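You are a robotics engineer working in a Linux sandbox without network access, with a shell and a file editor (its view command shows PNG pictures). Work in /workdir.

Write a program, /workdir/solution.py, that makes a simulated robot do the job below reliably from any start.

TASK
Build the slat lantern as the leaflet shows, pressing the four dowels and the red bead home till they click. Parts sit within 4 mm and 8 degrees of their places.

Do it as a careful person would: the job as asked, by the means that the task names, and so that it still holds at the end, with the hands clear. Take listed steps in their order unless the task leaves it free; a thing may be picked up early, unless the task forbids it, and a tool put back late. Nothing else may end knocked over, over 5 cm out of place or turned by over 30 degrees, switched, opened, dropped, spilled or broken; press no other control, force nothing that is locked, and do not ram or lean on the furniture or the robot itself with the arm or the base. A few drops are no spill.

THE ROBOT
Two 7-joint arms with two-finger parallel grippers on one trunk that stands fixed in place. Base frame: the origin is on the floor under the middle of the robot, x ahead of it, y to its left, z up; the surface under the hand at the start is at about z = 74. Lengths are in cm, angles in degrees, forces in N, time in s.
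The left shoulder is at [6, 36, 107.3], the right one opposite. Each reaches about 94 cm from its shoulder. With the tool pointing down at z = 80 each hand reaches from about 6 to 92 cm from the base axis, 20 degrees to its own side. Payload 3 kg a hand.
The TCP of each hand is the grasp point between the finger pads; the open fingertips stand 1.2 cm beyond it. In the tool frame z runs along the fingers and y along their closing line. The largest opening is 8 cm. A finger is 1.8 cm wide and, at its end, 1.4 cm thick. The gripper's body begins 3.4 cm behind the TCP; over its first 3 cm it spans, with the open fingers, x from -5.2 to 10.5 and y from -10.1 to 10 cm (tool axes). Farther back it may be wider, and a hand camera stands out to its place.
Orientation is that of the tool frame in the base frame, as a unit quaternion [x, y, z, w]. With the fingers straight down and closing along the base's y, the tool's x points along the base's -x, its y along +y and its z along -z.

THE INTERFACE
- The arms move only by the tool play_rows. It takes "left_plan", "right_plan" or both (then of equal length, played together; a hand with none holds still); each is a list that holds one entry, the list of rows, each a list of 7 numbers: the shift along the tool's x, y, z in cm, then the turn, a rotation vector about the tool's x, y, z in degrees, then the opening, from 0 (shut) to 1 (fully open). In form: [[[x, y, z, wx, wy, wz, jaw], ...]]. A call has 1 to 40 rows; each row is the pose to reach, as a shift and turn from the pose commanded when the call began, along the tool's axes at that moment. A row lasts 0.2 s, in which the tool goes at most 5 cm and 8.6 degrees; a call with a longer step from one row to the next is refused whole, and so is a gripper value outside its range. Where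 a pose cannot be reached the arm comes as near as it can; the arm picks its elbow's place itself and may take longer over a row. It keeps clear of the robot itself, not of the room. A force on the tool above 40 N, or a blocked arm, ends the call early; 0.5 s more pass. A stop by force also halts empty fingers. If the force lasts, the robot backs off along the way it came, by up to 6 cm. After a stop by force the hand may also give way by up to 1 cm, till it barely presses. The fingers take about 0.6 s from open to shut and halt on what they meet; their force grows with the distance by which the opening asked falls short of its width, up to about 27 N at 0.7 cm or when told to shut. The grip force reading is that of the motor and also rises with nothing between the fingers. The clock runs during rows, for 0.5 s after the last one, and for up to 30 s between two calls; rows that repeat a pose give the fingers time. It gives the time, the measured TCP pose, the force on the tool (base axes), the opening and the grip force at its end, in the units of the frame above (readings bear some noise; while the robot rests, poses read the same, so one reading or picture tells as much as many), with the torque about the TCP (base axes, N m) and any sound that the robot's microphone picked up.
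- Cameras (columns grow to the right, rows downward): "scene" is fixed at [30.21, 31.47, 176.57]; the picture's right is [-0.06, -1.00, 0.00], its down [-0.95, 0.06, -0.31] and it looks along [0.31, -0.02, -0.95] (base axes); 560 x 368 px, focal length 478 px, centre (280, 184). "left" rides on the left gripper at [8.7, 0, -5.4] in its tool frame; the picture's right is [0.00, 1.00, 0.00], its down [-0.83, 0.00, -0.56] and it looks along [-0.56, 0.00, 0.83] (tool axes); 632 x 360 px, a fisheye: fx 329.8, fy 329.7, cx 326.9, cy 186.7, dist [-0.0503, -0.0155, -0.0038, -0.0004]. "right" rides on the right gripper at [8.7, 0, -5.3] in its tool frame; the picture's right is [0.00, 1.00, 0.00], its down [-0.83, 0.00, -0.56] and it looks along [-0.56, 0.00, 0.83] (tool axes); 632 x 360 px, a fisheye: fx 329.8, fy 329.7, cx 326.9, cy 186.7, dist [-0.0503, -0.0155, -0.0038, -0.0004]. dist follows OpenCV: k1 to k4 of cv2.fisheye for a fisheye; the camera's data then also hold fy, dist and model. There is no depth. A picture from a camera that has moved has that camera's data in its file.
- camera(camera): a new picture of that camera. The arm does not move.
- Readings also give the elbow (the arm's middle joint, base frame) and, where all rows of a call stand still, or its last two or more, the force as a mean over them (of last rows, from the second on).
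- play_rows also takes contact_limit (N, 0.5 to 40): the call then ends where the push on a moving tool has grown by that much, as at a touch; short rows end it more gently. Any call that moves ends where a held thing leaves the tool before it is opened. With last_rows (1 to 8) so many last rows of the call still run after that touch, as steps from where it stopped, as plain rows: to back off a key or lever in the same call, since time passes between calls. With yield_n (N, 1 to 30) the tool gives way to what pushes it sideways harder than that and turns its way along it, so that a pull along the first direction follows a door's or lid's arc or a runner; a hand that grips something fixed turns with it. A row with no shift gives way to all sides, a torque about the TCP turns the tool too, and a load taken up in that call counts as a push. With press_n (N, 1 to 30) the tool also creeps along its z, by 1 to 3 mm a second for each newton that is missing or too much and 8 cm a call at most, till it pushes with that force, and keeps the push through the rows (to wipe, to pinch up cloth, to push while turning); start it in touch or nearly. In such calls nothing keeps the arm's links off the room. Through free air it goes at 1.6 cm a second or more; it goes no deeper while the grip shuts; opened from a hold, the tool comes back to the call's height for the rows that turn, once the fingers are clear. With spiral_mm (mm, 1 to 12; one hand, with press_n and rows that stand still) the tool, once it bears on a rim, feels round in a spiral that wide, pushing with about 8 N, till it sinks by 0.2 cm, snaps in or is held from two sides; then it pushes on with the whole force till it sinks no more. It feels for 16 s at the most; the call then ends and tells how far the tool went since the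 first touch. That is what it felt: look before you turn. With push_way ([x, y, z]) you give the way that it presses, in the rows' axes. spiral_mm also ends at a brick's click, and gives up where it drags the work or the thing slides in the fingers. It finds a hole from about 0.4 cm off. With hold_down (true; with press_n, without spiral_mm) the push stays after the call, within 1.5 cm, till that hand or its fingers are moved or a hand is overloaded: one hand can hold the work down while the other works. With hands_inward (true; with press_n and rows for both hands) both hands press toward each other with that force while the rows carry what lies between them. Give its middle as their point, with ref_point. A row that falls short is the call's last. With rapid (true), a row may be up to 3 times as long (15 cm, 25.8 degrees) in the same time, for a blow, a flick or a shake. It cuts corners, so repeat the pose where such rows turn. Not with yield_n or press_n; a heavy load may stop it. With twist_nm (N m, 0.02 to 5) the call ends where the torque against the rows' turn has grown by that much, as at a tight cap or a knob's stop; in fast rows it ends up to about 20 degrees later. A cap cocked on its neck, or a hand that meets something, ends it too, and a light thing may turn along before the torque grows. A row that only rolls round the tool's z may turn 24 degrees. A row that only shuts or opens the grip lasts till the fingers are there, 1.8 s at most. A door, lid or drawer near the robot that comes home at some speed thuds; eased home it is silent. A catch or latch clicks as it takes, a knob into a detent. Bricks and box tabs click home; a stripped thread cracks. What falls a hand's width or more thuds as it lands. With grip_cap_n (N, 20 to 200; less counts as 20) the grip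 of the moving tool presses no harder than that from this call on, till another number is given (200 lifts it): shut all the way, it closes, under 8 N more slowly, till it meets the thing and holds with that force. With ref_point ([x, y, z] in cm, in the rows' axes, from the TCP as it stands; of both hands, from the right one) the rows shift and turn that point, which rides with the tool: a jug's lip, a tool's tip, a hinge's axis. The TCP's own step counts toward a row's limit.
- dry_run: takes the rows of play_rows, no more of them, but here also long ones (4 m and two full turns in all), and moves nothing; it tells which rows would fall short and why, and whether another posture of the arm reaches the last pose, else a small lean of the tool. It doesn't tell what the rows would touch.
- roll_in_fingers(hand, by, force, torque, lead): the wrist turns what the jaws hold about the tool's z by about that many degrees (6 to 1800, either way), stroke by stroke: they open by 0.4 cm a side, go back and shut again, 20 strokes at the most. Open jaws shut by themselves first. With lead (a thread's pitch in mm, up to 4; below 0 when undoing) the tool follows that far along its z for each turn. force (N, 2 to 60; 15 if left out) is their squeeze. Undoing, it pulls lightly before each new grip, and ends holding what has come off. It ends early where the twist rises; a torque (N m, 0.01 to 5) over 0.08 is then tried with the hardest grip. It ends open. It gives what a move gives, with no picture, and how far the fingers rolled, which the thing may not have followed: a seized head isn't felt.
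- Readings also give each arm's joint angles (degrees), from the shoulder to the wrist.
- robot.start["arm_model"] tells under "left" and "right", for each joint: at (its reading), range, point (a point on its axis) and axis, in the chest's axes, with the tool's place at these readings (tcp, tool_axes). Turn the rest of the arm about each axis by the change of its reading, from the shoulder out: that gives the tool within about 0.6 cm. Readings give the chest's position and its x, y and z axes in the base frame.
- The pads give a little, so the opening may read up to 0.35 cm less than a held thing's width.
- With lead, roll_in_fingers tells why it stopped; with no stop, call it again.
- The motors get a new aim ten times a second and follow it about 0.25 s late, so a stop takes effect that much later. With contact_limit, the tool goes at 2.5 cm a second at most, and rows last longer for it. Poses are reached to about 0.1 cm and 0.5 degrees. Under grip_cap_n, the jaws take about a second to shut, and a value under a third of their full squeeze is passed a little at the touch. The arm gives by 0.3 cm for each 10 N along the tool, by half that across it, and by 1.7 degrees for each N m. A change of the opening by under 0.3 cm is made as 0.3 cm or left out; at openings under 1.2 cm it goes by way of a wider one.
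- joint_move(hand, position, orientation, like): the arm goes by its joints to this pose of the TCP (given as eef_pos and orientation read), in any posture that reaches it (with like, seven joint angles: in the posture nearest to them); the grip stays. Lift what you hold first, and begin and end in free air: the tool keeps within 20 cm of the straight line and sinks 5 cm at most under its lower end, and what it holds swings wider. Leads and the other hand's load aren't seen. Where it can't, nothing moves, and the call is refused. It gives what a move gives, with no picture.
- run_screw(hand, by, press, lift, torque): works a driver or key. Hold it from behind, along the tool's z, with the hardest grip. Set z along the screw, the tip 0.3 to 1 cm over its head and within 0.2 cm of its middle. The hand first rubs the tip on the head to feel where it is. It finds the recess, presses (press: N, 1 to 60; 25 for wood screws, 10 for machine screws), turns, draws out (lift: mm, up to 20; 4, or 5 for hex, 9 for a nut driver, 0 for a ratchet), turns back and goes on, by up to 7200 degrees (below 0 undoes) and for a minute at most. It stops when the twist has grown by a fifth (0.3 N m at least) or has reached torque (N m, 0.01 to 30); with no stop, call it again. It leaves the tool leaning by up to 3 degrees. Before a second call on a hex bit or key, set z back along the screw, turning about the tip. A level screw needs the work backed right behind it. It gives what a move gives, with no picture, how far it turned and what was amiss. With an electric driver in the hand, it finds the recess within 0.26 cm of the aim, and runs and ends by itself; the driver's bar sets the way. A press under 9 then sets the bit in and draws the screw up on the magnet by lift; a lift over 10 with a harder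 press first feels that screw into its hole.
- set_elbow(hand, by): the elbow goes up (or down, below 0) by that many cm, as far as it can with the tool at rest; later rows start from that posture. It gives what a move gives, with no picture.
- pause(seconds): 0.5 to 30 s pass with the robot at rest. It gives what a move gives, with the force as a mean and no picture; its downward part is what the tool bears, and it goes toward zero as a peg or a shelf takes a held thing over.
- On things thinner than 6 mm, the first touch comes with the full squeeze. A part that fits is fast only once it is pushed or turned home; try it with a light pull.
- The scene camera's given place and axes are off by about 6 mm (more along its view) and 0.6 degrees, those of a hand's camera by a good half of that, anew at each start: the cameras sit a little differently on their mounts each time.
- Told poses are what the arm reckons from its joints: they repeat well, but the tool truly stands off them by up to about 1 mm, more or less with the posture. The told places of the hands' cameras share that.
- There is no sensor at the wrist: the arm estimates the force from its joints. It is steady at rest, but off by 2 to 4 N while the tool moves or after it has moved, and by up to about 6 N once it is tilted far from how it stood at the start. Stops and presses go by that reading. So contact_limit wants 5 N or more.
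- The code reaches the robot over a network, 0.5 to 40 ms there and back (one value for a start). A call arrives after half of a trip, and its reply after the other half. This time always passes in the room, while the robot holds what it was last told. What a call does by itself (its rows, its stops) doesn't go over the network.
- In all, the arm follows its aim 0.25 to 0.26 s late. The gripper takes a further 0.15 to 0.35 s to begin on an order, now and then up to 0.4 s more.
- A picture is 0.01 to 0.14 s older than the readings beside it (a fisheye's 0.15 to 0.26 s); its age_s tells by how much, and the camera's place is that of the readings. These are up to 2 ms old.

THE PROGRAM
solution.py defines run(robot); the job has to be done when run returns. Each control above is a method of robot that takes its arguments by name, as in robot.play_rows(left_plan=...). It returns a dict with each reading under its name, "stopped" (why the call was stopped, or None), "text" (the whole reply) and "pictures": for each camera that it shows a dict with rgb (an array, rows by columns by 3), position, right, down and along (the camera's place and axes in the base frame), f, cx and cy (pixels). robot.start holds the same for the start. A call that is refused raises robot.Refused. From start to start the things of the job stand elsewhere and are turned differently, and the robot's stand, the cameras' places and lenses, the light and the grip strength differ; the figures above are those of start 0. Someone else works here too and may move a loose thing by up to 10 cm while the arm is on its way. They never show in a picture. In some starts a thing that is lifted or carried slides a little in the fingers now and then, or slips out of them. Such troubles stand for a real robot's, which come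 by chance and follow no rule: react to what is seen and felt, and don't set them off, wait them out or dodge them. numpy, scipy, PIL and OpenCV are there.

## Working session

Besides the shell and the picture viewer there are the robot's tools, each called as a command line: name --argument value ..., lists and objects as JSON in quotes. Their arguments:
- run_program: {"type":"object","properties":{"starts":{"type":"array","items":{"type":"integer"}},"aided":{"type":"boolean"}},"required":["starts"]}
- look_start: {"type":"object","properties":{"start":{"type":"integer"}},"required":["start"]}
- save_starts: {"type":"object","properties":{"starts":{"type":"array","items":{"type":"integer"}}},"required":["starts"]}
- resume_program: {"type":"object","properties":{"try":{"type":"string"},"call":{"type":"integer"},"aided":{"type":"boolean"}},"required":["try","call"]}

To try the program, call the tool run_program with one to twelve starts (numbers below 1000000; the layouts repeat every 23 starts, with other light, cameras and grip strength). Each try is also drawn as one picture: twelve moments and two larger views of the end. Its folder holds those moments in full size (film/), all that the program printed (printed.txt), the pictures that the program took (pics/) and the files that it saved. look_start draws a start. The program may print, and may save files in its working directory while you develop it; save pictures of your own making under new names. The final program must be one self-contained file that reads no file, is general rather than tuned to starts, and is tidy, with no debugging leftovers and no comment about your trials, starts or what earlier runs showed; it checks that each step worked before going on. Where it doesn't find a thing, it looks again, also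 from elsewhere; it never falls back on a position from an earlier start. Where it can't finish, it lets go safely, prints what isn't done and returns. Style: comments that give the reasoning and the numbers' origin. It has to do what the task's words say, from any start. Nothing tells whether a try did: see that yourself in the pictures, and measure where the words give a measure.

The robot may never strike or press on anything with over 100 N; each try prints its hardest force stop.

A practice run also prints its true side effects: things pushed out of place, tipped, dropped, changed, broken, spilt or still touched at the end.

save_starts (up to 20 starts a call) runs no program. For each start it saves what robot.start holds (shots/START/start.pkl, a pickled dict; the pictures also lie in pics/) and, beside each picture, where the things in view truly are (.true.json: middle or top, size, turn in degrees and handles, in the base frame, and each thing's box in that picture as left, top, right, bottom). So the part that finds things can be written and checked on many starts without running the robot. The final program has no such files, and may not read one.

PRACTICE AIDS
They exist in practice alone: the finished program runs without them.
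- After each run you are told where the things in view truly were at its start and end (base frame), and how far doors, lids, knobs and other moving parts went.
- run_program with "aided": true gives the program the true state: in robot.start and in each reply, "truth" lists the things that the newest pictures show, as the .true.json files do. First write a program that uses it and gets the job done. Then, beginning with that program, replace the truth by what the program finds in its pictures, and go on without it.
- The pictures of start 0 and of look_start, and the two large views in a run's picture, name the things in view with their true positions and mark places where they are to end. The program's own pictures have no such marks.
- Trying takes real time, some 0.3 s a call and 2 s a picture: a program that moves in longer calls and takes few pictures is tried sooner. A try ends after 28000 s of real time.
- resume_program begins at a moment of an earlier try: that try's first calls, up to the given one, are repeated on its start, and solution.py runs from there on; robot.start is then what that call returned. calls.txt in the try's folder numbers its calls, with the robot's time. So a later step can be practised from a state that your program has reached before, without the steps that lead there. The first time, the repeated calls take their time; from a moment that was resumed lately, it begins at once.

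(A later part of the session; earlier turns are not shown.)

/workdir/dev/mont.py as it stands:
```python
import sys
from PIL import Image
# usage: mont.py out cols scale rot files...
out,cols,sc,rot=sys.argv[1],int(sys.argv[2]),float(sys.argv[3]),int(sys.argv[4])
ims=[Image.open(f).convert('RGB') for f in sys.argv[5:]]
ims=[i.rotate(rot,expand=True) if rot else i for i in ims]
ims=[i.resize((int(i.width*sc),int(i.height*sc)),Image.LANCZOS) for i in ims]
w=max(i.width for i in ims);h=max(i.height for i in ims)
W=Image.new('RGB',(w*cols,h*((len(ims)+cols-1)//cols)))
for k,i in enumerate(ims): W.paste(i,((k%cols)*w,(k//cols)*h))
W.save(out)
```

run_program --starts '[139,140,141,142,143,144,145,146,147,148,149,150]'

```text
start 139: the program ran to its end; ended at 939 s after 452 calls; force stops 1, the hardest at 40 N; side effects: none; picture: runs/031_start139/film.png
truly, at the start (base frame, cm): lantern base middle [74.5, 15.6, 75.5], turned -86.0 degrees; battery tea light middle [60.1, 4.6, 75.7], turned 14.0 degrees; cut bottle shade middle [68.5, 2.6, 77.3], turned -168.0 degrees; red slat middle [59.2, 12.4, 74.7], turned 7.0 degrees; red slat middle [79.1, 49.0, 74.7], turned 0.0 degrees; orange slat middle [61.5, 28.1, 74.7], turned 1.0 degrees; orange slat middle [74.5, 31.3, 74.7], turned 2.0 degrees; yellow slat middle [64.4, 47.0, 74.7], turned 8.0 degrees; yellow slat middle [74.8, 38.9, 74.7], turned 0.0 degrees; green slat middle [61.8, 37.5, 74.7], turned 5.0 degrees; green slat middle [78.7, 44.9, 74.7], turned -2.0 degrees; blue slat middle [61.1, 33.0, 74.7], turned 2.0 degrees; blue slat middle [75.1, 26.3, 74.7], turned -4.0 degrees; lantern roof middle [62.5, -12.8, 75.8], turned -60.0 degrees; dowel middle [79.5, -0.5, 79.5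], turned -180.0 degrees; dowel middle [79.5, -4.5, 79.5], turned -180.0 degrees
truly, at the end (base frame, cm): lantern base middle [74.4, 15.5, 75.5], turned -86.0 degrees; cut bottle shade middle [74.3, 15.5, 79.7], turned -151.0 degrees; red slat middle [78.8, 15.9, 77.1], turned -86.0 degrees; red slat middle [70.1, 15.3, 77.1], turned -86.0 degrees; orange slat middle [74.8, 11.3, 78.6], turned 4.0 degrees; orange slat middle [74.2, 19.9, 78.6], turned 4.0 degrees; yellow slat middle [70.2, 15.2, 80.1], turned -86.0 degrees; yellow slat middle [78.7, 15.8, 80.1], turned -86.0 degrees; green slat middle [74.7, 11.2, 81.6], turned 4.0 degrees; green slat middle [74.1, 19.8, 81.6], turned 3.0 degrees; blue slat middle [78.7, 15.7, 83.1], turned -86.0 degrees; blue slat middle [70.0, 15.2, 83.1], turned -86.0 degrees; lantern roof middle [74.5, 15.4, 85.7], turned 4.0 degrees; dowel middle [69.8, 19.5, 80.1], turned -167.0 degrees; dowel middle [70.4, 10.9, 80.1], turned -161.0 degrees; dowel middle [78.4, 20.1, 80.1], turned -145.0 degrees
The lantern is built.

start 140: the program ran to its end; ended at 839 s after 402 calls; force stops 0; side effects: none; picture: runs/031_start140/film.png
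truly, at the start (base frame, cm): lantern base middle [74.4, 17.9, 75.5], turned -87.0 degrees; battery tea light middle [78.3, 6.5, 75.7], turned 106.0 degrees; cut bottle shade middle [65.7, 1.9, 77.3], turned -141.0 degrees; red slat middle [53.6, 44.1, 74.7], turned -88.0 degrees; red slat middle [69.6, 43.0, 74.7], turned -9.0 degrees; orange slat middle [62.1, 28.8, 74.7], turned 3.0 degrees; orange slat middle [76.0, 32.5, 74.7], turned 0.0 degrees; yellow slat middle [63.8, 48.1, 74.7], turned -5.0 degrees; yellow slat middle [71.8, 36.8, 74.7], turned 9.0 degrees; green slat middle [60.7, 13.9, 74.7], turned 77.0 degrees; green slat middle [83.9, 42.7, 74.7], turned 173.0 degrees; blue slat middle [61.5, 32.5, 74.7], turned 0.0 degrees; blue slat middle [75.9, 28.9, 74.7], turned -3.0 degrees; lantern roof middle [63.6, -12.9, 75.8], turned 4.0 degrees; dowel middle [79.5, -0.5, 79.5], turned 180.0 degrees; dowel middle [79.5, -4.5, 79.5], turned 180.0 degrees
truly, at the end (base frame, cm): lantern base middle [74.3, 18.0, 75.5], turned -87.0 degrees; cut bottle shade middle [74.4, 17.9, 79.7], turned -124.0 degrees; red slat middle [70.0, 17.8, 77.1], turned 93.0 degrees; red slat middle [78.6, 18.2, 77.1], turned -87.0 degrees; orange slat middle [74.2, 22.2, 78.6], turned 2.0 degrees; orange slat middle [74.6, 13.6, 78.6], turned 3.0 degrees; yellow slat middle [70.1, 17.7, 80.1], turned -87.0 degrees; yellow slat middle [78.7, 18.1, 80.1], turned -87.0 degrees; green slat middle [74.2, 22.2, 81.6], turned -177.0 degrees; green slat middle [74.6, 13.6, 81.6], turned -177.0 degrees; blue slat middle [78.8, 18.1, 83.1], turned -87.0 degrees; blue slat middle [70.1, 17.8, 83.1], turned 93.0 degrees; lantern roof middle [74.6, 17.9, 85.7], turned 3.0 degrees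; dowel middle [69.9, 22.0, 80.1], turned -167.0 degrees; dowel middle [70.3, 13.4, 80.1], turned -147.0 degrees; dowel middle [78.5, 22.5, 80.1], turned -147.0 degrees
The lantern is built.

start 141: the program ran to its end; ended at 873 s after 419 calls; force stops 0; side effects: none; picture: runs/031_start141/film.png
truly, at the start (base frame, cm): lantern base middle [74.1, 16.6, 75.5], turned -95.0 degrees; battery tea light middle [59.4, 0.9, 75.7], turned 90.0 degrees; cut bottle shade middle [58.6, 9.8, 77.3], turned -83.0 degrees; red slat middle [59.5, 41.9, 74.7], turned 9.0 degrees; red slat middle [59.9, 18.7, 74.7], turned 179.0 degrees; orange slat middle [59.5, 28.9, 74.7], turned 0.0 degrees; orange slat middle [74.7, 32.6, 74.7], turned 16.0 degrees; yellow slat middle [59.9, 47.8, 74.7], turned -6.0 degrees; yellow slat middle [77.8, 48.3, 74.7], turned 25.0 degrees; green slat middle [59.4, 37.4, 74.7], turned -4.0 degrees; green slat middle [75.6, 39.9, 74.7], turned 20.0 degrees; blue slat middle [60.9, 33.0, 74.7], turned 0.0 degrees; blue slat middle [75.6, 27.0, 74.7], turned -8.0 degrees; lantern roof middle [66.8, -9.7, 75.8], turned -13.0 degrees; dowel middle [79.5, -0.5, 79.5], turned -180.0 degrees; dowel middle [79.5, -4.5, 79.5], turned -180.0 degrees
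truly, at the end (base frame, cm): lantern base middle [74.1, 16.6, 75.5], turned -96.0 degrees; cut bottle shade middle [74.0, 16.7, 79.7], turned -76.0 degrees; red slat middle [78.4, 16.2, 77.1], turned -95.0 degrees; red slat middle [69.8, 17.0, 77.1], turned 85.0 degrees; orange slat middle [74.5, 20.9, 78.6], turned -5.0 degrees; orange slat middle [73.7, 12.3, 78.6], turned -5.0 degrees; yellow slat middle [78.4, 16.2, 80.1], turned -95.0 degrees; yellow slat middle [69.8, 17.0, 80.1], turned -95.0 degrees; green slat middle [73.7, 12.3, 81.6], turned -5.0 degrees; green slat middle [74.6, 20.7, 81.6], turned -5.0 degrees; blue slat middle [78.4, 16.1, 83.1], turned -96.0 degrees; blue slat middle [69.8, 17.0, 83.1], turned -95.0 degrees; lantern roof middle [74.2, 16.5, 85.7], turned -6.0 degrees; dowel middle [70.2, 21.2, 80.1], turned -179.0 degrees; dowel middle [69.4, 12.7, 80.1], turned -156.0 degrees; dowel middle [78.8, 20.4, 80.1], turned -141.0 degrees
the shade isn't where it was
The lantern is built.

start 142: the program ran to its end; ended at 946 s after 443 calls; force stops 0; side effects: none; picture: runs/031_start142/film.png
truly, at the start (base frame, cm): lantern base middle [74.0, 16.9, 75.5], turned 175.0 degrees; battery tea light middle [73.1, 3.7, 75.7], turned -118.0 degrees; cut bottle shade middle [60.5, 9.9, 77.3], turned -110.0 degrees; red slat middle [61.2, 43.0, 74.7], turned -3.0 degrees; red slat middle [82.1, 47.8, 74.7], turned 3.0 degrees; orange slat middle [58.3, 19.0, 74.7], turned -19.0 degrees; orange slat middle [75.8, 31.4, 74.7], turned -3.0 degrees; yellow slat middle [60.7, 48.1, 74.7], turned 0.0 degrees; yellow slat middle [75.7, 36.2, 74.7], turned 6.0 degrees; green slat middle [67.2, 34.2, 74.7],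 turned 88.0 degrees; green slat middle [84.8, 43.0, 74.7], turned 7.0 degrees; blue slat middle [58.9, 29.2, 74.7], turned 13.0 degrees; blue slat middle [76.0, 27.5, 74.7], turned 0.0 degrees; lantern roof middle [91.9, -18.0, 75.8], turned 74.0 degrees; dowel middle [79.5, -0.5, 79.5], turned -180.0 degrees; dowel middle [79.5, -4.5, 79.5], turned -180.0 degrees
truly, at the end (base frame, cm): lantern base middle [73.9, 16.9, 75.5], turned 175.0 degrees; cut bottle shade middle [74.0, 16.8, 79.7], turned -105.0 degrees; red slat middle [73.5, 12.7, 77.1], turned -6.0 degrees; red slat middle [74.4, 21.2, 77.1], turned -6.0 degrees; orange slat middle [78.2, 16.5, 78.6], turned -96.0 degrees; orange slat middle [69.6, 17.3, 78.6], turned -96.0 degrees; yellow slat middle [74.3, 21.2, 80.1], turned -6.0 degrees; yellow slat middle [73.5, 12.5, 80.1], turned -6.0 degrees; green slat middle [69.7, 17.4, 81.6], turned 85.0 degrees; green slat middle [78.2, 16.5, 81.6], turned -96.0 degrees; blue slat middle [73.5, 12.7, 83.1], turned -5.0 degrees; blue slat middle [74.4, 21.2, 83.1], turned -6.0 degrees; lantern roof middle [74.0, 16.8, 85.7], turned 174.0 degrees; dowel middle [70.1, 21.6, 80.1], turned -161.0 degrees; dowel middle [69.2, 13.0, 80.1], turned -155.0 degrees; dowel middle [78.6, 20.8, 80.1], turned -140.0 degrees
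The lantern is built.

start 143: the program ran to its end; ended at 903 s after 415 calls; force stops 0; side effects: none; picture: runs/031_start143/film.png
truly, at the start (base frame, cm): lantern base middle [71.9, 15.3, 75.5], turned -93.0 degrees; battery tea light middle [72.5, -8.6, 75.7], turned 139.0 degrees; cut bottle shade middle [70.9, 0.8, 77.3], turned -78.0 degrees; red slat middle [61.5, 42.5, 74.7], turned 0.0 degrees; red slat middle [79.0, 48.3, 74.7], turned -1.0 degrees; orange slat middle [60.2, 5.0, 74.7], turned 84.0 degrees; orange slat middle [75.4, 34.0, 74.7], turned 1.0 degrees; yellow slat middle [61.7, 46.4, 74.7], turned 178.0 degrees; yellow slat middle [76.0, 37.5, 74.7], turned 0.0 degrees; green slat middle [61.2, 36.8, 74.7], turned 0.0 degrees; green slat middle [74.8, 42.7, 74.7], turned -1.0 degrees; blue slat middle [60.9, 32.6, 74.7], turned 1.0 degrees; blue slat middle [66.7, 27.3, 74.7], turned 9.0 degrees; lantern roof middle [60.8, -14.2, 75.8], turned -163.0 degrees; dowel middle [79.5, -0.5, 79.5], turned 180.0 degrees; dowel middle [79.5, -4.5, 79.5], turned 180.0 degrees
truly, at the end (base frame, cm): lantern base middle [71.7, 15.3, 75.5], turned -92.0 degrees; cut bottle shade middle [71.8, 15.2, 79.7], turned -66.0 degrees; red slat middle [76.0, 15.1, 77.1], turned -93.0 degrees; red slat middle [67.5, 15.5, 77.1], turned -92.0 degrees; orange slat middle [71.5, 11.0, 78.6], turned 177.0 degrees; orange slat middle [72.0, 19.6, 78.6], turned -3.0 degrees; yellow slat middle [67.4, 15.5, 80.1], turned 87.0 degrees; yellow slat middle [76.0, 15.1, 80.1], turned -92.0 degrees; green slat middle [71.6, 11.0, 81.6], turned -3.0 degrees; green slat middle [72.0, 19.6, 81.6], turned -3.0 degrees; blue slat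 middle [76.0, 15.0, 83.1], turned -93.0 degrees; blue slat middle [67.6, 15.5, 83.1], turned 87.0 degrees; lantern roof middle [71.9, 15.1, 85.7], turned 177.0 degrees; dowel middle [67.7, 19.7, 80.1], turned -173.0 degrees; dowel middle [67.3, 11.1, 80.1], turned -153.0 degrees; dowel middle [76.3, 19.4, 80.2], turned -154.0 degrees
The lantern is built.

start 144: the program ran to its end; ended at 947 s after 445 calls; force stops 0; side effects: none; picture: runs/031_start144/film.png
truly, at the start (base frame, cm): lantern base middle [73.5, 16.0, 75.5], turned -90.0 degrees; battery tea light middle [77.3, -18.3, 75.7], turned 108.0 degrees; cut bottle shade middle [90.4, -14.3, 77.3], turned -7.0 degrees; red slat middle [60.2, 43.4, 74.7], turned -2.0 degrees; red slat middle [80.3, 46.4, 74.7], turned 4.0 degrees; orange slat middle [59.5, 18.2, 74.7], turned 175.0 degrees; orange slat middle [75.8, 31.0, 74.7], turned 11.0 degrees; yellow slat middle [61.0, 48.2, 74.7], turned -1.0 degrees; yellow slat middle [75.1, 38.6, 74.7], turned -4.0 degrees; green slat middle [60.6, 38.7, 74.7], turned -5.0 degrees; green slat middle [75.6, 42.4, 74.7], turned 1.0 degrees; blue slat middle [61.1, 33.1, 74.7], turned -6.0 degrees; blue slat middle [74.7, 2.3, 74.7], turned 88.0 degrees; lantern roof middle [64.3, -11.1, 75.8], turned 82.0 degrees; dowel middle [79.5, -0.5, 79.5], turned 180.0 degrees; dowel middle [79.5, -4.5, 79.5], turned 180.0 degrees
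truly, at the end (base frame, cm): lantern base middle [73.4, 16.0, 75.5], turned -90.0 degrees; cut bottle shade middle [73.5, 16.0, 79.7], turned 20.0 degrees; red slat middle [77.7, 16.0, 77.1], turned -90.0 degrees; red slat middle [69.2, 16.0, 77.1], turned -90.0 degrees; orange slat middle [73.5, 11.6, 78.6], turned 179.0 degrees; orange slat middle [73.5, 20.3, 78.6], turned 0.0 degrees; yellow slat middle [69.2, 15.9, 80.1], turned -90.0 degrees; yellow slat middle [77.7, 16.0, 80.1], turned -90.0 degrees; green slat middle [73.5, 11.6, 81.6], turned 0.0 degrees; green slat middle [73.5, 20.3, 81.6], turned 0.0 degrees; blue slat middle [77.8, 15.9, 83.1], turned -91.0 degrees; blue slat middle [69.3, 15.9, 83.1], turned 89.0 degrees; lantern roof middle [73.6, 15.9, 85.7], turned 89.0 degrees; dowel middle [69.2, 20.2, 80.1], turned -171.0 degrees; dowel middle [69.2, 11.6, 80.1], turned -150.0 degrees; dowel middle [77.8, 20.3, 80.1], turned -149.0 degrees
The lantern is built.

start 145: the program ran to its end; ended at 818 s after 395 calls; force stops 0; side effects: none; picture: runs/031_start145/film.png
truly, at the start (base frame, cm): lantern base middle [73.6, 15.9, 75.5], turned -85.0 degrees; battery tea light middle [68.7, -2.3, 75.7], turned -152.0 degrees; cut bottle shade middle [61.5, 5.4, 77.3], turned -85.0 degrees; red slat middle [62.2, 19.4, 74.7], turned 91.0 degrees; red slat middle [82.8, 47.2, 74.7], turned -3.0 degrees; orange slat middle [57.2, 20.5, 74.7], turned 105.0 degrees; orange slat middle [75.3, 30.0, 74.7], turned 31.0 degrees; yellow slat middle [62.4, 42.2, 74.7], turned 13.0 degrees; yellow slat middle [76.0, 37.5, 74.7], turned 0.0 degrees; green slat middle [62.6, 37.1, 74.7], turned 2.0 degrees; green slat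 middle [76.0, 41.6, 74.7], turned -5.0 degrees; blue slat middle [62.7, 30.5, 74.7], turned 8.0 degrees; blue slat middle [74.3, 5.2, 74.7], turned 7.0 degrees; lantern roof middle [64.6, -12.5, 75.8], turned -92.0 degrees; dowel middle [79.5, -0.5, 79.5], turned 180.0 degrees; dowel middle [79.5, -4.5, 79.5], turned 180.0 degrees
truly, at the end (base frame, cm): lantern base middle [73.5, 15.9, 75.5], turned -85.0 degrees; cut bottle shade middle [73.6, 15.9, 79.7], turned -66.0 degrees; red slat middle [77.8, 16.3, 77.1], turned 95.0 degrees; red slat middle [69.2, 15.6, 77.1], turned -85.0 degrees; orange slat middle [73.1, 20.2, 78.6], turned -175.0 degrees; orange slat middle [73.8, 11.6, 78.6], turned 5.0 degrees; yellow slat middle [69.2, 15.6, 80.1], turned -85.0 degrees; yellow slat middle [77.8, 16.3, 80.1], turned -85.0 degrees; green slat middle [73.8, 11.7, 81.6], turned 5.0 degrees; green slat middle [73.1, 20.2, 81.6], turned 5.0 degrees; blue slat middle [77.8, 16.4, 83.1], turned -85.0 degrees; blue slat middle [69.3, 15.5, 83.1], turned 94.0 degrees; lantern roof middle [73.6, 15.9, 85.7], turned -86.0 degrees; dowel middle [68.9, 19.8, 80.1], turned -165.0 degrees; dowel middle [69.6, 11.3, 80.1], turned -160.0 degrees; dowel middle [77.4, 20.6, 80.1], turned -145.0 degrees
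The lantern is built.

start 146: the program ran to its end; ended at 1343 s after 643 calls; force stops 0; side effects: none; picture: runs/031_start146/film.png
truly, at the start (base frame, cm): lantern base middle [73.2, 14.2, 75.5], turned -95.0 degrees; battery tea light middle [69.7, -5.2, 75.7], turned -117.0 degrees; cut bottle shade middle [60.0, 13.3, 77.3], turned 110.0 degrees; red slat middle [62.0, 43.0, 74.7], turned -7.0 degrees; red slat middle [81.3, 47.0, 74.7], turned 2.0 degrees; orange slat middle [63.1, 25.3, 74.7], turned 18.0 degrees; orange slat middle [75.0, 31.5, 74.7], turned -6.0 degrees; yellow slat middle [65.7, 48.5, 74.7], turned 5.0 degrees; yellow slat middle [74.9, 37.0, 74.7], turned 3.0 degrees; green slat middle [60.7, 38.0, 74.7], turned -2.0 degrees; green slat middle [75.2, 41.9, 74.7], turned -3.0 degrees; blue slat middle [60.7, 31.0, 74.7], turned 4.0 degrees; blue slat middle [75.9, 27.0, 74.7], turned 4.0 degrees; lantern roof middle [59.5, -11.6, 75.8], turned -93.0 degrees; dowel middle [79.5, -0.5, 79.5], turned 180.0 degrees; dowel middle [79.5, -4.5, 79.5], turned 180.0 degrees
truly, at the end (base frame, cm): lantern base middle [73.1, 14.2, 75.5], turned -94.0 degrees; cut bottle shade middle [73.0, 14.3, 79.7], turned 113.0 degrees; red slat middle [77.4, 13.8, 77.1], turned -94.0 degrees; red slat middle [68.8, 14.6, 77.1], turned -94.0 degrees; orange slat middle [73.4, 18.5, 78.6], turned -4.0 degrees; orange slat middle [72.8, 10.0, 78.6], turned -4.0 degrees; yellow slat middle [68.8, 14.5, 80.1], turned -94.0 degrees; yellow slat middle [77.4, 13.9, 80.1], turned -94.0 degrees; green slat middle [72.7, 9.9, 81.6], turned -4.0 degrees; green slat middle [73.4, 18.5, 81.6], turned -4.0 degrees; blue slat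 middle [77.2, 13.9, 83.1], turned -95.0 degrees; blue slat middle [68.7, 14.6, 83.1], turned -94.0 degrees; lantern roof middle [72.8, 14.3, 85.7], turned -94.0 degrees; dowel middle [69.0, 18.8, 80.1], turned -173.0 degrees; dowel middle [68.4, 10.3, 80.1], turned -153.0 degrees; dowel middle [77.6, 18.2, 80.1], turned -154.0 degrees
the green slat isn't where it was
the bead isn't where it was
the bead isn't where it was
the bead isn't where it was
the bead isn't where it was
the bead isn't where it was
the bead isn't where it was
the bead isn't where it was
the bead isn't where it was
the bead isn't where it was
Not done: bead

start 147: the program ran to its end; ended at 1022 s after 493 calls; force stops 0; side effects: none; picture: runs/031_start147/film.png
truly, at the start (base frame, cm): lantern base middle [74.8, 14.6, 75.5], turned -89.0 degrees; battery tea light middle [73.4, -2.5, 75.7], turned 155.0 degrees; cut bottle shade middle [55.1, 21.6, 77.3], turned -91.0 degrees; red slat middle [60.4, 38.3, 74.7], turned 155.0 degrees; red slat middle [74.6, 47.9, 74.7], turned 1.0 degrees; orange slat middle [62.7, 28.3, 74.7], turned -5.0 degrees; orange slat middle [74.8, 32.7, 74.7], turned 3.0 degrees; yellow slat middle [60.0, 44.2, 74.7], turned 0.0 degrees; yellow slat middle [76.0, 37.5, 74.7], turned 0.0 degrees; green slat middle [60.7, 5.5, 74.7], turned 8.0 degrees; green slat middle [89.3, 42.8, 74.7], turned 168.0 degrees; blue slat middle [61.7, 32.6, 74.7], turned 2.0 degrees; blue slat middle [72.5, 24.0, 74.7], turned -3.0 degrees; lantern roof middle [63.9, -14.9, 75.8], turned -93.0 degrees; dowel middle [79.5, -0.5, 79.5], turned -180.0 degrees; dowel middle [79.5, -4.5, 79.5], turned -180.0 degrees
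truly, at the end (base frame, cm): lantern base middle [74.8, 14.6, 75.5], turned -89.0 degrees; cut bottle shade middle [74.9, 14.6, 79.7], turned -89.0 degrees; red slat middle [79.1, 14.7, 77.1], turned 91.0 degrees; red slat middle [70.5, 14.5, 77.1], turned -89.0 degrees; orange slat middle [74.9, 10.2, 78.6], turned 2.0 degrees; orange slat middle [74.6, 18.8, 78.6], turned 2.0 degrees; yellow slat middle [70.5, 14.4, 80.1], turned -88.0 degrees; yellow slat middle [79.0, 14.7, 80.1], turned -88.0 degrees; green slat middle [74.9, 10.2, 81.6], turned 2.0 degrees; green slat middle [74.6, 18.8, 81.6], turned -178.0 degrees; blue slat middle [79.1, 14.7, 83.1], turned -88.0 degrees; blue slat middle [70.4, 14.5, 83.1], turned 92.0 degrees; lantern roof middle [74.7, 14.7, 85.7], turned -88.0 degrees; dowel middle [70.3, 18.7, 80.1], turned -167.0 degrees; dowel middle [70.6, 10.2, 80.1], turned -163.0 degrees; dowel middle [78.9, 19.0, 80.1], turned -147.0 degrees
the red slat isn't where it was
the left hand was stopped on its way (stopped in row 5 (left hand): the held thing left the tool; the commanded pose is now the measured one)
The lantern is built.

start 148: the program ran to its end; ended at 802 s after 397 calls; force stops 0; side effects: none; picture: runs/031_start148/film.png
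truly, at the start (base frame, cm): lantern base middle [73.6, 13.9, 75.5], turned -82.0 degrees; battery tea light middle [72.6, -9.3, 75.7], turned -150.0 degrees; cut bottle shade middle [66.7, 0.8, 77.3], turned 167.0 degrees; red slat middle [61.4, 43.5, 74.7], turned 3.0 degrees; red slat middle [76.5, 45.5, 74.7], turned 93.0 degrees; orange slat middle [58.9, 16.8, 74.7], turned 101.0 degrees; orange slat middle [75.6, 32.1, 74.7], turned -11.0 degrees; yellow slat middle [63.6, 49.1, 74.7], turned 3.0 degrees; yellow slat middle [76.0, 37.5, 74.7], turned 0.0 degrees; green slat middle [59.8, 37.0, 74.7], turned -8.0 degrees; green slat middle [84.9, 44.6, 74.7], turned -86.0 degrees; blue slat middle [62.1, 31.8, 74.7], turned -5.0 degrees; blue slat middle [70.2, 25.1, 74.7], turned -16.0 degrees; lantern roof middle [60.3, -11.1, 75.8], turned -168.0 degrees; dowel middle [79.5, -0.5, 79.5], turned -180.0 degrees; dowel middle [79.5, -4.5, 79.5], turned -180.0 degrees
truly, at the end (base frame, cm): lantern base middle [73.4, 14.0, 75.5], turned -82.0 degrees; cut bottle shade middle [73.5, 14.0, 79.7], turned 175.0 degrees; red slat middle [77.7, 14.6, 77.1], turned -82.0 degrees; red slat middle [69.2, 13.5, 77.1], turned -83.0 degrees; orange slat middle [72.8, 18.2, 78.6], turned -172.0 degrees; orange slat middle [74.0, 9.7, 78.6], turned 7.0 degrees; yellow slat middle [69.2, 13.5, 80.1], turned -82.0 degrees; yellow slat middle [77.7, 14.6, 80.1], turned -83.0 degrees; green slat middle [74.0, 9.8, 81.6], turned 8.0 degrees; green slat middle [72.9, 18.2, 81.6], turned -172.0 degrees; blue slat middle [77.7, 14.6, 83.1], turned -82.0 degrees; blue slat middle [69.1, 13.4, 83.1], turned 97.0 degrees; lantern roof middle [73.6, 13.9, 85.7], turned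 -173.0 degrees; dowel middle [68.6, 17.7, 80.1], turned -177.0 degrees; dowel middle [69.8, 9.2, 80.1], turned -157.0 degrees; dowel middle [77.2, 18.8, 80.1], turned -142.0 degrees
The lantern is built.

start 149: the program ran to its end; ended at 957 s after 455 calls; force stops 0; side effects: none; picture: runs/031_start149/film.png
truly, at the start (base frame, cm): lantern base middle [74.1, 17.6, 75.5], turned -85.0 degrees; battery tea light middle [64.9, -2.1, 75.7], turned -92.0 degrees; cut bottle shade middle [60.4, 10.9, 77.3], turned 56.0 degrees; red slat middle [62.4, 44.0, 74.7], turned -1.0 degrees; red slat middle [81.4, 46.8, 74.7], turned 9.0 degrees; orange slat middle [59.3, 23.5, 74.7], turned -67.0 degrees; orange slat middle [74.7, 32.9, 74.7], turned -2.0 degrees; yellow slat middle [61.6, 48.9, 74.7], turned -1.0 degrees; yellow slat middle [76.0, 37.5, 74.7], turned 0.0 degrees; green slat middle [60.4, 38.5, 74.7], turned -12.0 degrees; green slat middle [76.4, 41.5, 74.7], turned 5.0 degrees; blue slat middle [61.0, 32.7, 74.7], turned -1.0 degrees; blue slat middle [74.8, 28.6, 74.7], turned -8.0 degrees; lantern roof middle [62.6, -13.5, 75.8], turned 16.0 degrees; dowel middle [79.5, -0.5, 79.5], turned 180.0 degrees; dowel middle [79.5, -4.5, 79.5], turned 180.0 degrees
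truly, at the end (base frame, cm): lantern base middle [74.0, 17.7, 75.5], turned -85.0 degrees; cut bottle shade middle [74.0, 17.7, 79.7], turned 71.0 degrees; red slat middle [78.2, 18.1, 77.1], turned -85.0 degrees; red slat middle [69.7, 17.3, 77.1], turned -85.0 degrees; orange slat middle [73.6, 21.9, 78.6], turned 5.0 degrees; orange slat middle [74.4, 13.4, 78.6], turned 5.0 degrees; yellow slat middle [69.7, 17.3, 80.1], turned -85.0 degrees; yellow slat middle [78.3, 18.1, 80.1], turned -85.0 degrees; green slat middle [74.3, 13.5, 81.6], turned 5.0 degrees; green slat middle [73.7, 22.0, 81.6], turned 5.0 degrees; blue slat middle [78.3, 18.1, 83.1], turned -85.0 degrees; blue slat middle [69.8, 17.2, 83.1], turned 95.0 degrees; lantern roof middle [74.0, 17.5, 85.7], turned 5.0 degrees; dowel middle [69.3, 21.6, 80.1], turned -165.0 degrees; dowel middle [70.1, 13.0, 80.2], turned -159.0 degrees; dowel middle [77.9, 22.3, 80.2], turned -145.0 degrees
the fingers missed the bead
The lantern is built.

start 150: the program ran to its end; ended at 908 s after 429 calls; force stops 0; side effects: none; picture: runs/031_start150/film.png
truly, at the start (base frame, cm): lantern base middle [73.9, 16.5, 75.5], turned -86.0 degrees; battery tea light middle [74.8, 4.9, 75.7], turned 31.0 degrees; cut bottle shade middle [57.8, 4.5, 77.3], turned 133.0 degrees; red slat middle [63.2, 41.7, 74.7], turned 1.0 degrees; red slat middle [80.1, 49.0, 74.7], turned 160.0 degrees; orange slat middle [58.1, 15.0, 74.7], turned -136.0 degrees; orange slat middle [75.2, 32.8, 74.7], turned -8.0 degrees; yellow slat middle [67.0, 47.7, 74.7], turned 14.0 degrees; yellow slat middle [76.0, 37.5, 74.7], turned 0.0 degrees; green slat middle [61.5, 37.1, 74.7], turned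 5.0 degrees; green slat middle [78.2, 42.7, 74.7], turned -2.0 degrees; blue slat middle [60.5, 29.1, 74.7], turned 23.0 degrees; blue slat middle [74.8, 26.7, 74.7], turned -9.0 degrees; lantern roof middle [67.3, -11.9, 75.8], turned -88.0 degrees; dowel middle [79.5, -0.5, 79.5], turned 180.0 degrees; dowel middle [79.5, -4.5, 79.5], turned 180.0 degrees
truly, at the end (base frame, cm): lantern base middle [73.9, 16.5, 75.5], turned -86.0 degrees; cut bottle shade middle [73.9, 16.6, 79.7], turned 153.0 degrees; red slat middle [78.1, 16.8, 77.1], turned -86.0 degrees; red slat middle [69.6, 16.2, 77.1], turned 94.0 degrees; orange slat middle [73.5, 20.8, 78.6], turned -176.0 degrees; orange slat middle [74.2, 12.2, 78.6], turned 5.0 degrees; yellow slat middle [69.5, 16.1, 80.1], turned -85.0 degrees; yellow slat middle [78.1, 16.8, 80.1], turned -85.0 degrees; green slat middle [74.1, 12.3, 81.6], turned 4.0 degrees; green slat middle [73.5, 20.7, 81.6], turned 5.0 degrees; blue slat middle [78.1, 16.8, 83.1], turned -85.0 degrees; blue slat middle [69.6, 16.1, 83.1], turned 94.0 degrees; lantern roof middle [73.9, 16.4, 85.7], turned -86.0 degrees; dowel middle [69.3, 20.5, 80.2], turned -166.0 degrees; dowel middle [69.9, 11.9, 80.2], turned -161.0 degrees; dowel middle [77.8, 21.1, 80.2], turned -146.0 degrees
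The lantern is built.
```

```bash
cd /workdir; cat /tmp/pa.txt | cut -c1-220; grep -n "bead" runs/031_start146/trace.txt | cut -c1-200 | head -24; ls runs/031_start146/*bead* | head; grep -h "passed its limit" runs/031*/trace.txt | cut -c1-250; grep -B3 "passed its limit" runs/031_start139/replies.txt | cut -c1-200
```

```text
0 283s tw35 j6>3 SHIFT:ddp4[62 26] SHIFT:ddp12[61 17] SHIFT:ddp12[64 18] SHIFT:tlRp-44o4^3[59  5] tl^4 SHIFT:os~^6[55 -1] SHIFT:os[73 44] . . . . . . SHIFT:gsp20^11[64 15] PUSH[ 0 -6]:rsp24o180~ . . os~ . PUSH[ 1 -4]:ysp
1 190s tw32 j6>2 . SHIFT:os[59 22] SHIFT:bso-3[76 32] . ddp36 ddp28^7 ddp20 ddp12 . PUSH[ 0 -1]:gso180 SHIFT:gs~[62  5] PUSH[ 0 -6]:rsp24o180 rs~ . . . PUSH[ 0 -3]:ysp8o180 ys~ . . . . . .
2 153s tw35 j6>1 tlp4 SHIFT:oso1~^6[61 -4] SHIFT:bso2^4[55 11] . ddp36 ddp28^7 ddp20 ddp12 . rs~ . oso-1 . PUSH[ 0 -4]:ysp16o180~ ys~ gsp4~ gsp-20o-1 . . . .
3 78s tw33 j6>-0 . SHIFT:bso-3^6[64  2] . ddp36 ddp28^7 ddp20 ddp12 rs~ . . . PUSH[ 0 -4]:ysp16o180 ys~ PUSH[ 1 -3]@-4.5:yso150 ysp12o-2~ . . bs~ . . .
4 72s tw30 j6>-1 tlp-4 SHIFT:os^6[62 -4] SHIFT:bso1^6[62 -8] . ddp36 ddp28^7 ddp20 ddp12 . SHIFT:gso-3^5[62  7] PUSH[ 0 -4]:rsp16o180 rs~ . . . PUSH[ 0 -4]:ysp16o180 ys~ . . . . SHIFT:rrRp-44^7[62 -7] . .
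5 104s tw35 j6>1 tlp20^4 . ddp36 ddp28~^7 ddp20 ddp12 . SHIFT:gs^11[67 -4] PUSH[ 0 -6]:rsp16o180 rs~ . SHIFT:gs^11[62  5] PUSH[-6  0]@5.6:ysp16o180 oso2 . PUSH[ 0 -3]:yso180 . . . . bsp-36o-2 . bbp4
6 59s tw32 j6>-0 SHIFT:tlRp4^4[62  5] tl~ SHIFT:bso1[62  5] SHIFT:ssRp36o2^11[61 25] . ddp36 ddp28^7 ddp20 ddp12 . SHIFT:gs[62  1] PUSH[ 0 -3]:rso180 . . osp12o-2 . PUSH[ 0 -5]:ysp16o180 ys~ . . . . . .
7 56s tw33 j6>1 . SHIFT:bsp-4o-2^4[70 -2] . ddp36 ddp28^7 ddp20 ddp12 rsp20o2~ SHIFT:gs[62  5] PUSH[ 0 -4]:rsp8o180~ . . osp-4 . . . . . . . .
8 58s tw25 j6>-0 . SHIFT:bs^6[68 -2] . ddp36 ddp28^7 ddp20 ddp12 rs~ SHIFT:gs[59  5] PUSH[ 0 -3]:rsp8o180 rs~ . . . PUSH[ 0 -5]:ysp24o180~ ys~ . . . bsp-4 . .
9 91s tw33 j6>3 . SHIFT:os^6[62 -1] SHIFT:bsp-12o-4~^4[62 -5] . ddp36 ddp28^7 ddp20 ddp12 . PUSH[ 0 -4]:rsp16o180~ rs~ . . . ys~ . SHIFT:gsp4o4.7~^11[61  5] . . . . .
10 86s tw32 j6>-10 tlp12 . ddp36 ddp28^7 ddp20 ddp12 rs~ . . oso2 . PUSH[ 0 -5]:ysp24o180~ ys~ . PULL[-3  0]@-4.3:gsp24o255 gsp-4~ bs~ bsp28o-2~ . .
11 160s tw27 j6>1 . SHIFT:os^6[65 -2] SHIFT:bso-2^6[55  2] . ddp36 ddp28^7 ddp20 ddp12 rs~ SHIFT:gs[59 11] PUSH[ 1 -3]:rsp8o180 rsp4 . . . PUSH[ 0 -5]:ysp24o180 ys~ . . . . . .
12 144s tw35 j6>2 . SHIFT:bsp4o-2^6[62 -2] ss~ ddp36 ddp28^7 ddp20 ddp12 . SHIFT:gs[61  7] PUSH[-2 -4]:rsp24o195~ rso-2~ . . . PUSH[ 1 -4]:ysp16o180 ys~ . . . . rrp4 .
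13 108s tw34 j6>-3 . SHIFT:bs^4[55  7] SHIFT:os[64 28] . ddp36 ddp28 ddp20 ddp12 rs~ PUSH[ 0 -4]:rsp16o180 rs~ . . . PUSH[-1 -4]:ysp24o180~ ys~ . SHIFT:gs~~^11[62 -2] . . . . bbp4
14 73s tw30 j6>0 . SHIFT:bsp-4[61  4] . ddp36 ddp28^7 ddp20 ddp12 . . . . . PUSH[-1 -4]:ysp16o180 ys~ . PUSH[1 0]@-4.5:gsp8o75 gs~ . . . .
15 79s tw31 j6>3 . . ddp36 ddp28^7 ddp20 ddp12 . SHIFT:gs~[62  4] PUSH[ 0 -4]:rsp16o180 . . . . PUSH[ 0 -4]:ysp16o180 ys~ . . . . . .
16 78s tw35 j6>0 . SHIFT:bs[61  7] SHIFT:os[59  2] SHIFT:os[65 26] . ddp36 ddp28^7 ddp20 ddp12 rs~ PUSH[ 0 -3]:rsp8o180 . . . . PUSH[-1 -3]:ysp16o180 ys~ . gsp28o1~ bs~ . . .
17 66s tw28 j6>1 . . ddp36 ddp28^7 ddp20 ddp12 . SHIFT:gs~[62  5] PUSH[-1 -3]:rsp16o180 rso-1~ . oso1 . PUSH[-1 -4]:ysp16o180 ys~ . . . bso2 rrp4 .
18 133s tw27 j6>1 . SHIFT:bs^6[62 -1] . ddp36 ddp28^7 ddp20 ddp12 rs~ SHIFT:ys[59 11] SHIFT:os[59 16] SHIFT:gs[62 32] PUSH[-3 -7]:rsp32o180~ rs~ . . . PUSH[ 0 -5]:ysp24o180 ys~~ . . . . . .
19 121s tw30 j6>0 SHIFT:tlRp4^6[70  4] . SHIFT:os^6[64 -4] SHIFT:bso2~[61 43] . ddp36 ddp28^7 ddp20 ddp12 . SHIFT:gs[61 29] PUSH[ 0 -3]:rso180 . . . . SHIFT:bs~[59 19] PUSH[-1 -4]:ysp24o180~ ys~ . . . . . .
20 79s tw27 j6>11 . SHIFT:bs[55 12] SHIFT:osp-4[70  1] . ddp28 ddp20^7 ddp12 ddp4 . SHIFT:gs[64 10] PUSH[ 0 -3]:rso180 . . . ys~ PUSH[-1 -4]:ysp24o180 ys~ . . . . . .
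21 98s tw36 j6>-0 . SHIFT:bs^6[ 62 -14] . ddp36 ddp28^7 ddp20 ddp12 . PUSH[ 0 -3]@-4.5:rsp24o180 SHIFT:gsp12o-3~^11[62  5] PUSH[ 1 -2]:rsp8o165~ SHIFT:rso-4.7~^11[62  1] . . . . PUSH[-1 -4]:ysp16o180 ys~ . . . . SHIFT:rr
22 54s tw31 j6>5 tlp12 SHIFT:bs[59 27] . ddp12 ddp12^7 ddp4 . . . . SHIFT:gs[62 32] PULL[-7 -3]@4.3:osp24o120 osp-28o2 . PUSH[-2 -4]:ysp32o180~ ysp-4o-1~ . . . bs~ . .
182:[218] refit bead 0.99 [-0. -0.  0.] 0.00
385:[415] ===== bead : build bead left [58.79  2.16 74.  ] 0 0 3.50 (0.00,0.00,12.50 r[  -0.   -0. -105.])
387:[419] refit bead 0.95 [-0.01  0.07  0.  ] 0.00
389:[421] gripped bead 2.03 [ 1.2 -0.3  2.5] (0.02,0.00,1.61 r[   0. -180.    0.])
394:[424] load bead 0.83 (-0.08,0.00,0.00 r[0. 0. 0.])
404:[435] sits bead 0.93 [-0.23 -0.02  0.06] (-0.04,0.23,12.56 r[  -0.   -0. -105.]) top [-0.04  0.23 14.66]
407:[438] TROUBLE the bead isn't where it was
421:[463] TROUBLE the bead isn't where it was
435:[488] TROUBLE the bead isn't where it was
449:[513] TROUBLE the bead isn't where it was
464:[539] TROUBLE the bead isn't where it was
479:[565] TROUBLE the bead isn't where it was
494:[591] TROUBLE the bead isn't where it was
508:[616] TROUBLE the bead isn't where it was
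523:[642] TROUBLE the bead isn't where it was
runs/031_start146/s0419_over_bead.jpg
runs/031_start146/s0424_aim_bead.jpg
runs/031_start146/s0435_sits_bead.jpg
runs/031_start146/s0438_over_bead.jpg
runs/031_start146/s0463_over_bead.jpg
runs/031_start146/s0488_over_bead.jpg
runs/031_start146/s0513_over_bead.jpg
runs/031_start146/s0539_over_bead.jpg
runs/031_start146/s0565_over_bead.jpg
runs/031_start146/s0591_over_bead.jpg
[66] lower stopped in row 7 (left hand): the force on the tool passed its limit at 40 N (the readings are from after the stop); the commanded pose is now the measured one [ 0.03 -0.01  0.41] [ 0.2  0.7 -2.6] 1.74
chest position: [0.01, 0.01, 107.29]
chest axes: [[1.0, 0.0, -0.0001], [0.0, 1.0, 0.0], [0.0001, 0.0, 1.0]]
stops so far: 1, the hardest at 40 N
stopped in row 7 (left hand): the force on the tool passed its limit at 40 N (the readings are from after the stop); the commanded pose is now the measured one
```

```bash
cd /workdir && sed -n 390,421p runs/031_start146/trace.txt | cut -c1-220 | grep -v travel; python3 dev/mont.py v/a.png 2 0.9 0 runs/031_start146/s0424_aim_bead.jpg runs/031_start146/s0435_sits_bead.jpg runs/031_start146/s0438_over_bead.jpg runs/031_start146/s0463_over_bead.jpg
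```

```text
[422] lifted None 2.03 [ 0.7 -0.2  0. ]
[424] lantern 0.68 [-0.04 -0.05  0.  ] -0.16 
[424] sits roof 0.77 [ 0.01 -0.02 -0.02] (-0.02,-0.01,9.96 r[-0.1  0.   0.3]) top [-0.01 -0.01 13.56]
[424] load bead 0.83 (-0.08,0.00,0.00 r[0. 0. 0.])
[424] aim [ 0.   -0.08 -0.06] [0.   0.07 0.09] [10.4 38.3  9.4 87.7 -7.2 54.6  2.1]
[426] lower stopped in row 7 (left hand): the force on the tool changed by as much as was asked; the commanded pose now lies on the row's line, as far along as the tool got [0.03 0.01 1.13] [2.5 0.2 1.9] 2.03
[427] spiral 0.04 [-0.55  0.16  0.04] [ 6.3 -1.3  9.2] False
[428] press None False [0.02 0.   0.03] [-0.02 -0.11  0.  ] [ 5.5 -1.  13.6] 2.00
[429] press None False [0.04 0.01 0.01] [-0.06 -0.34  0.  ] [ 6.3 -1.3 17.2] 2.00
[430] press None False [ 0.05  0.   -0.01] [ 0.23 -0.04  0.  ] [ 5.8 -1.3 20.3] 2.00
[431] press None False [-0.03  0.02 -0.3 ] [ 0.21 -0.15  0.  ] [ 4.4  0.2 19.9] 2.00
[432] eased [-0.06  0.04 -0.29] [ 3.9 -0.8 10.9]
[435] lantern 0.47 [-0.09  0.12  0.  ] 0.62 
[435] sits bead 0.93 [-0.23 -0.02  0.06] (-0.04,0.23,12.56 r[  -0.   -0. -105.]) top [-0.04  0.23 14.66]
[438] refit base 0.42 [-0.28  0.    0.  ] -0.14
[438] TROUBLE the bead isn't where it was
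[460] refit base 0.49 [ 0.05 -0.09  0.  ] -0.22
[463] refit base 0.42 [-0.28  0.08  0.  ] 0.03
[463] TROUBLE the bead isn't where it was
```

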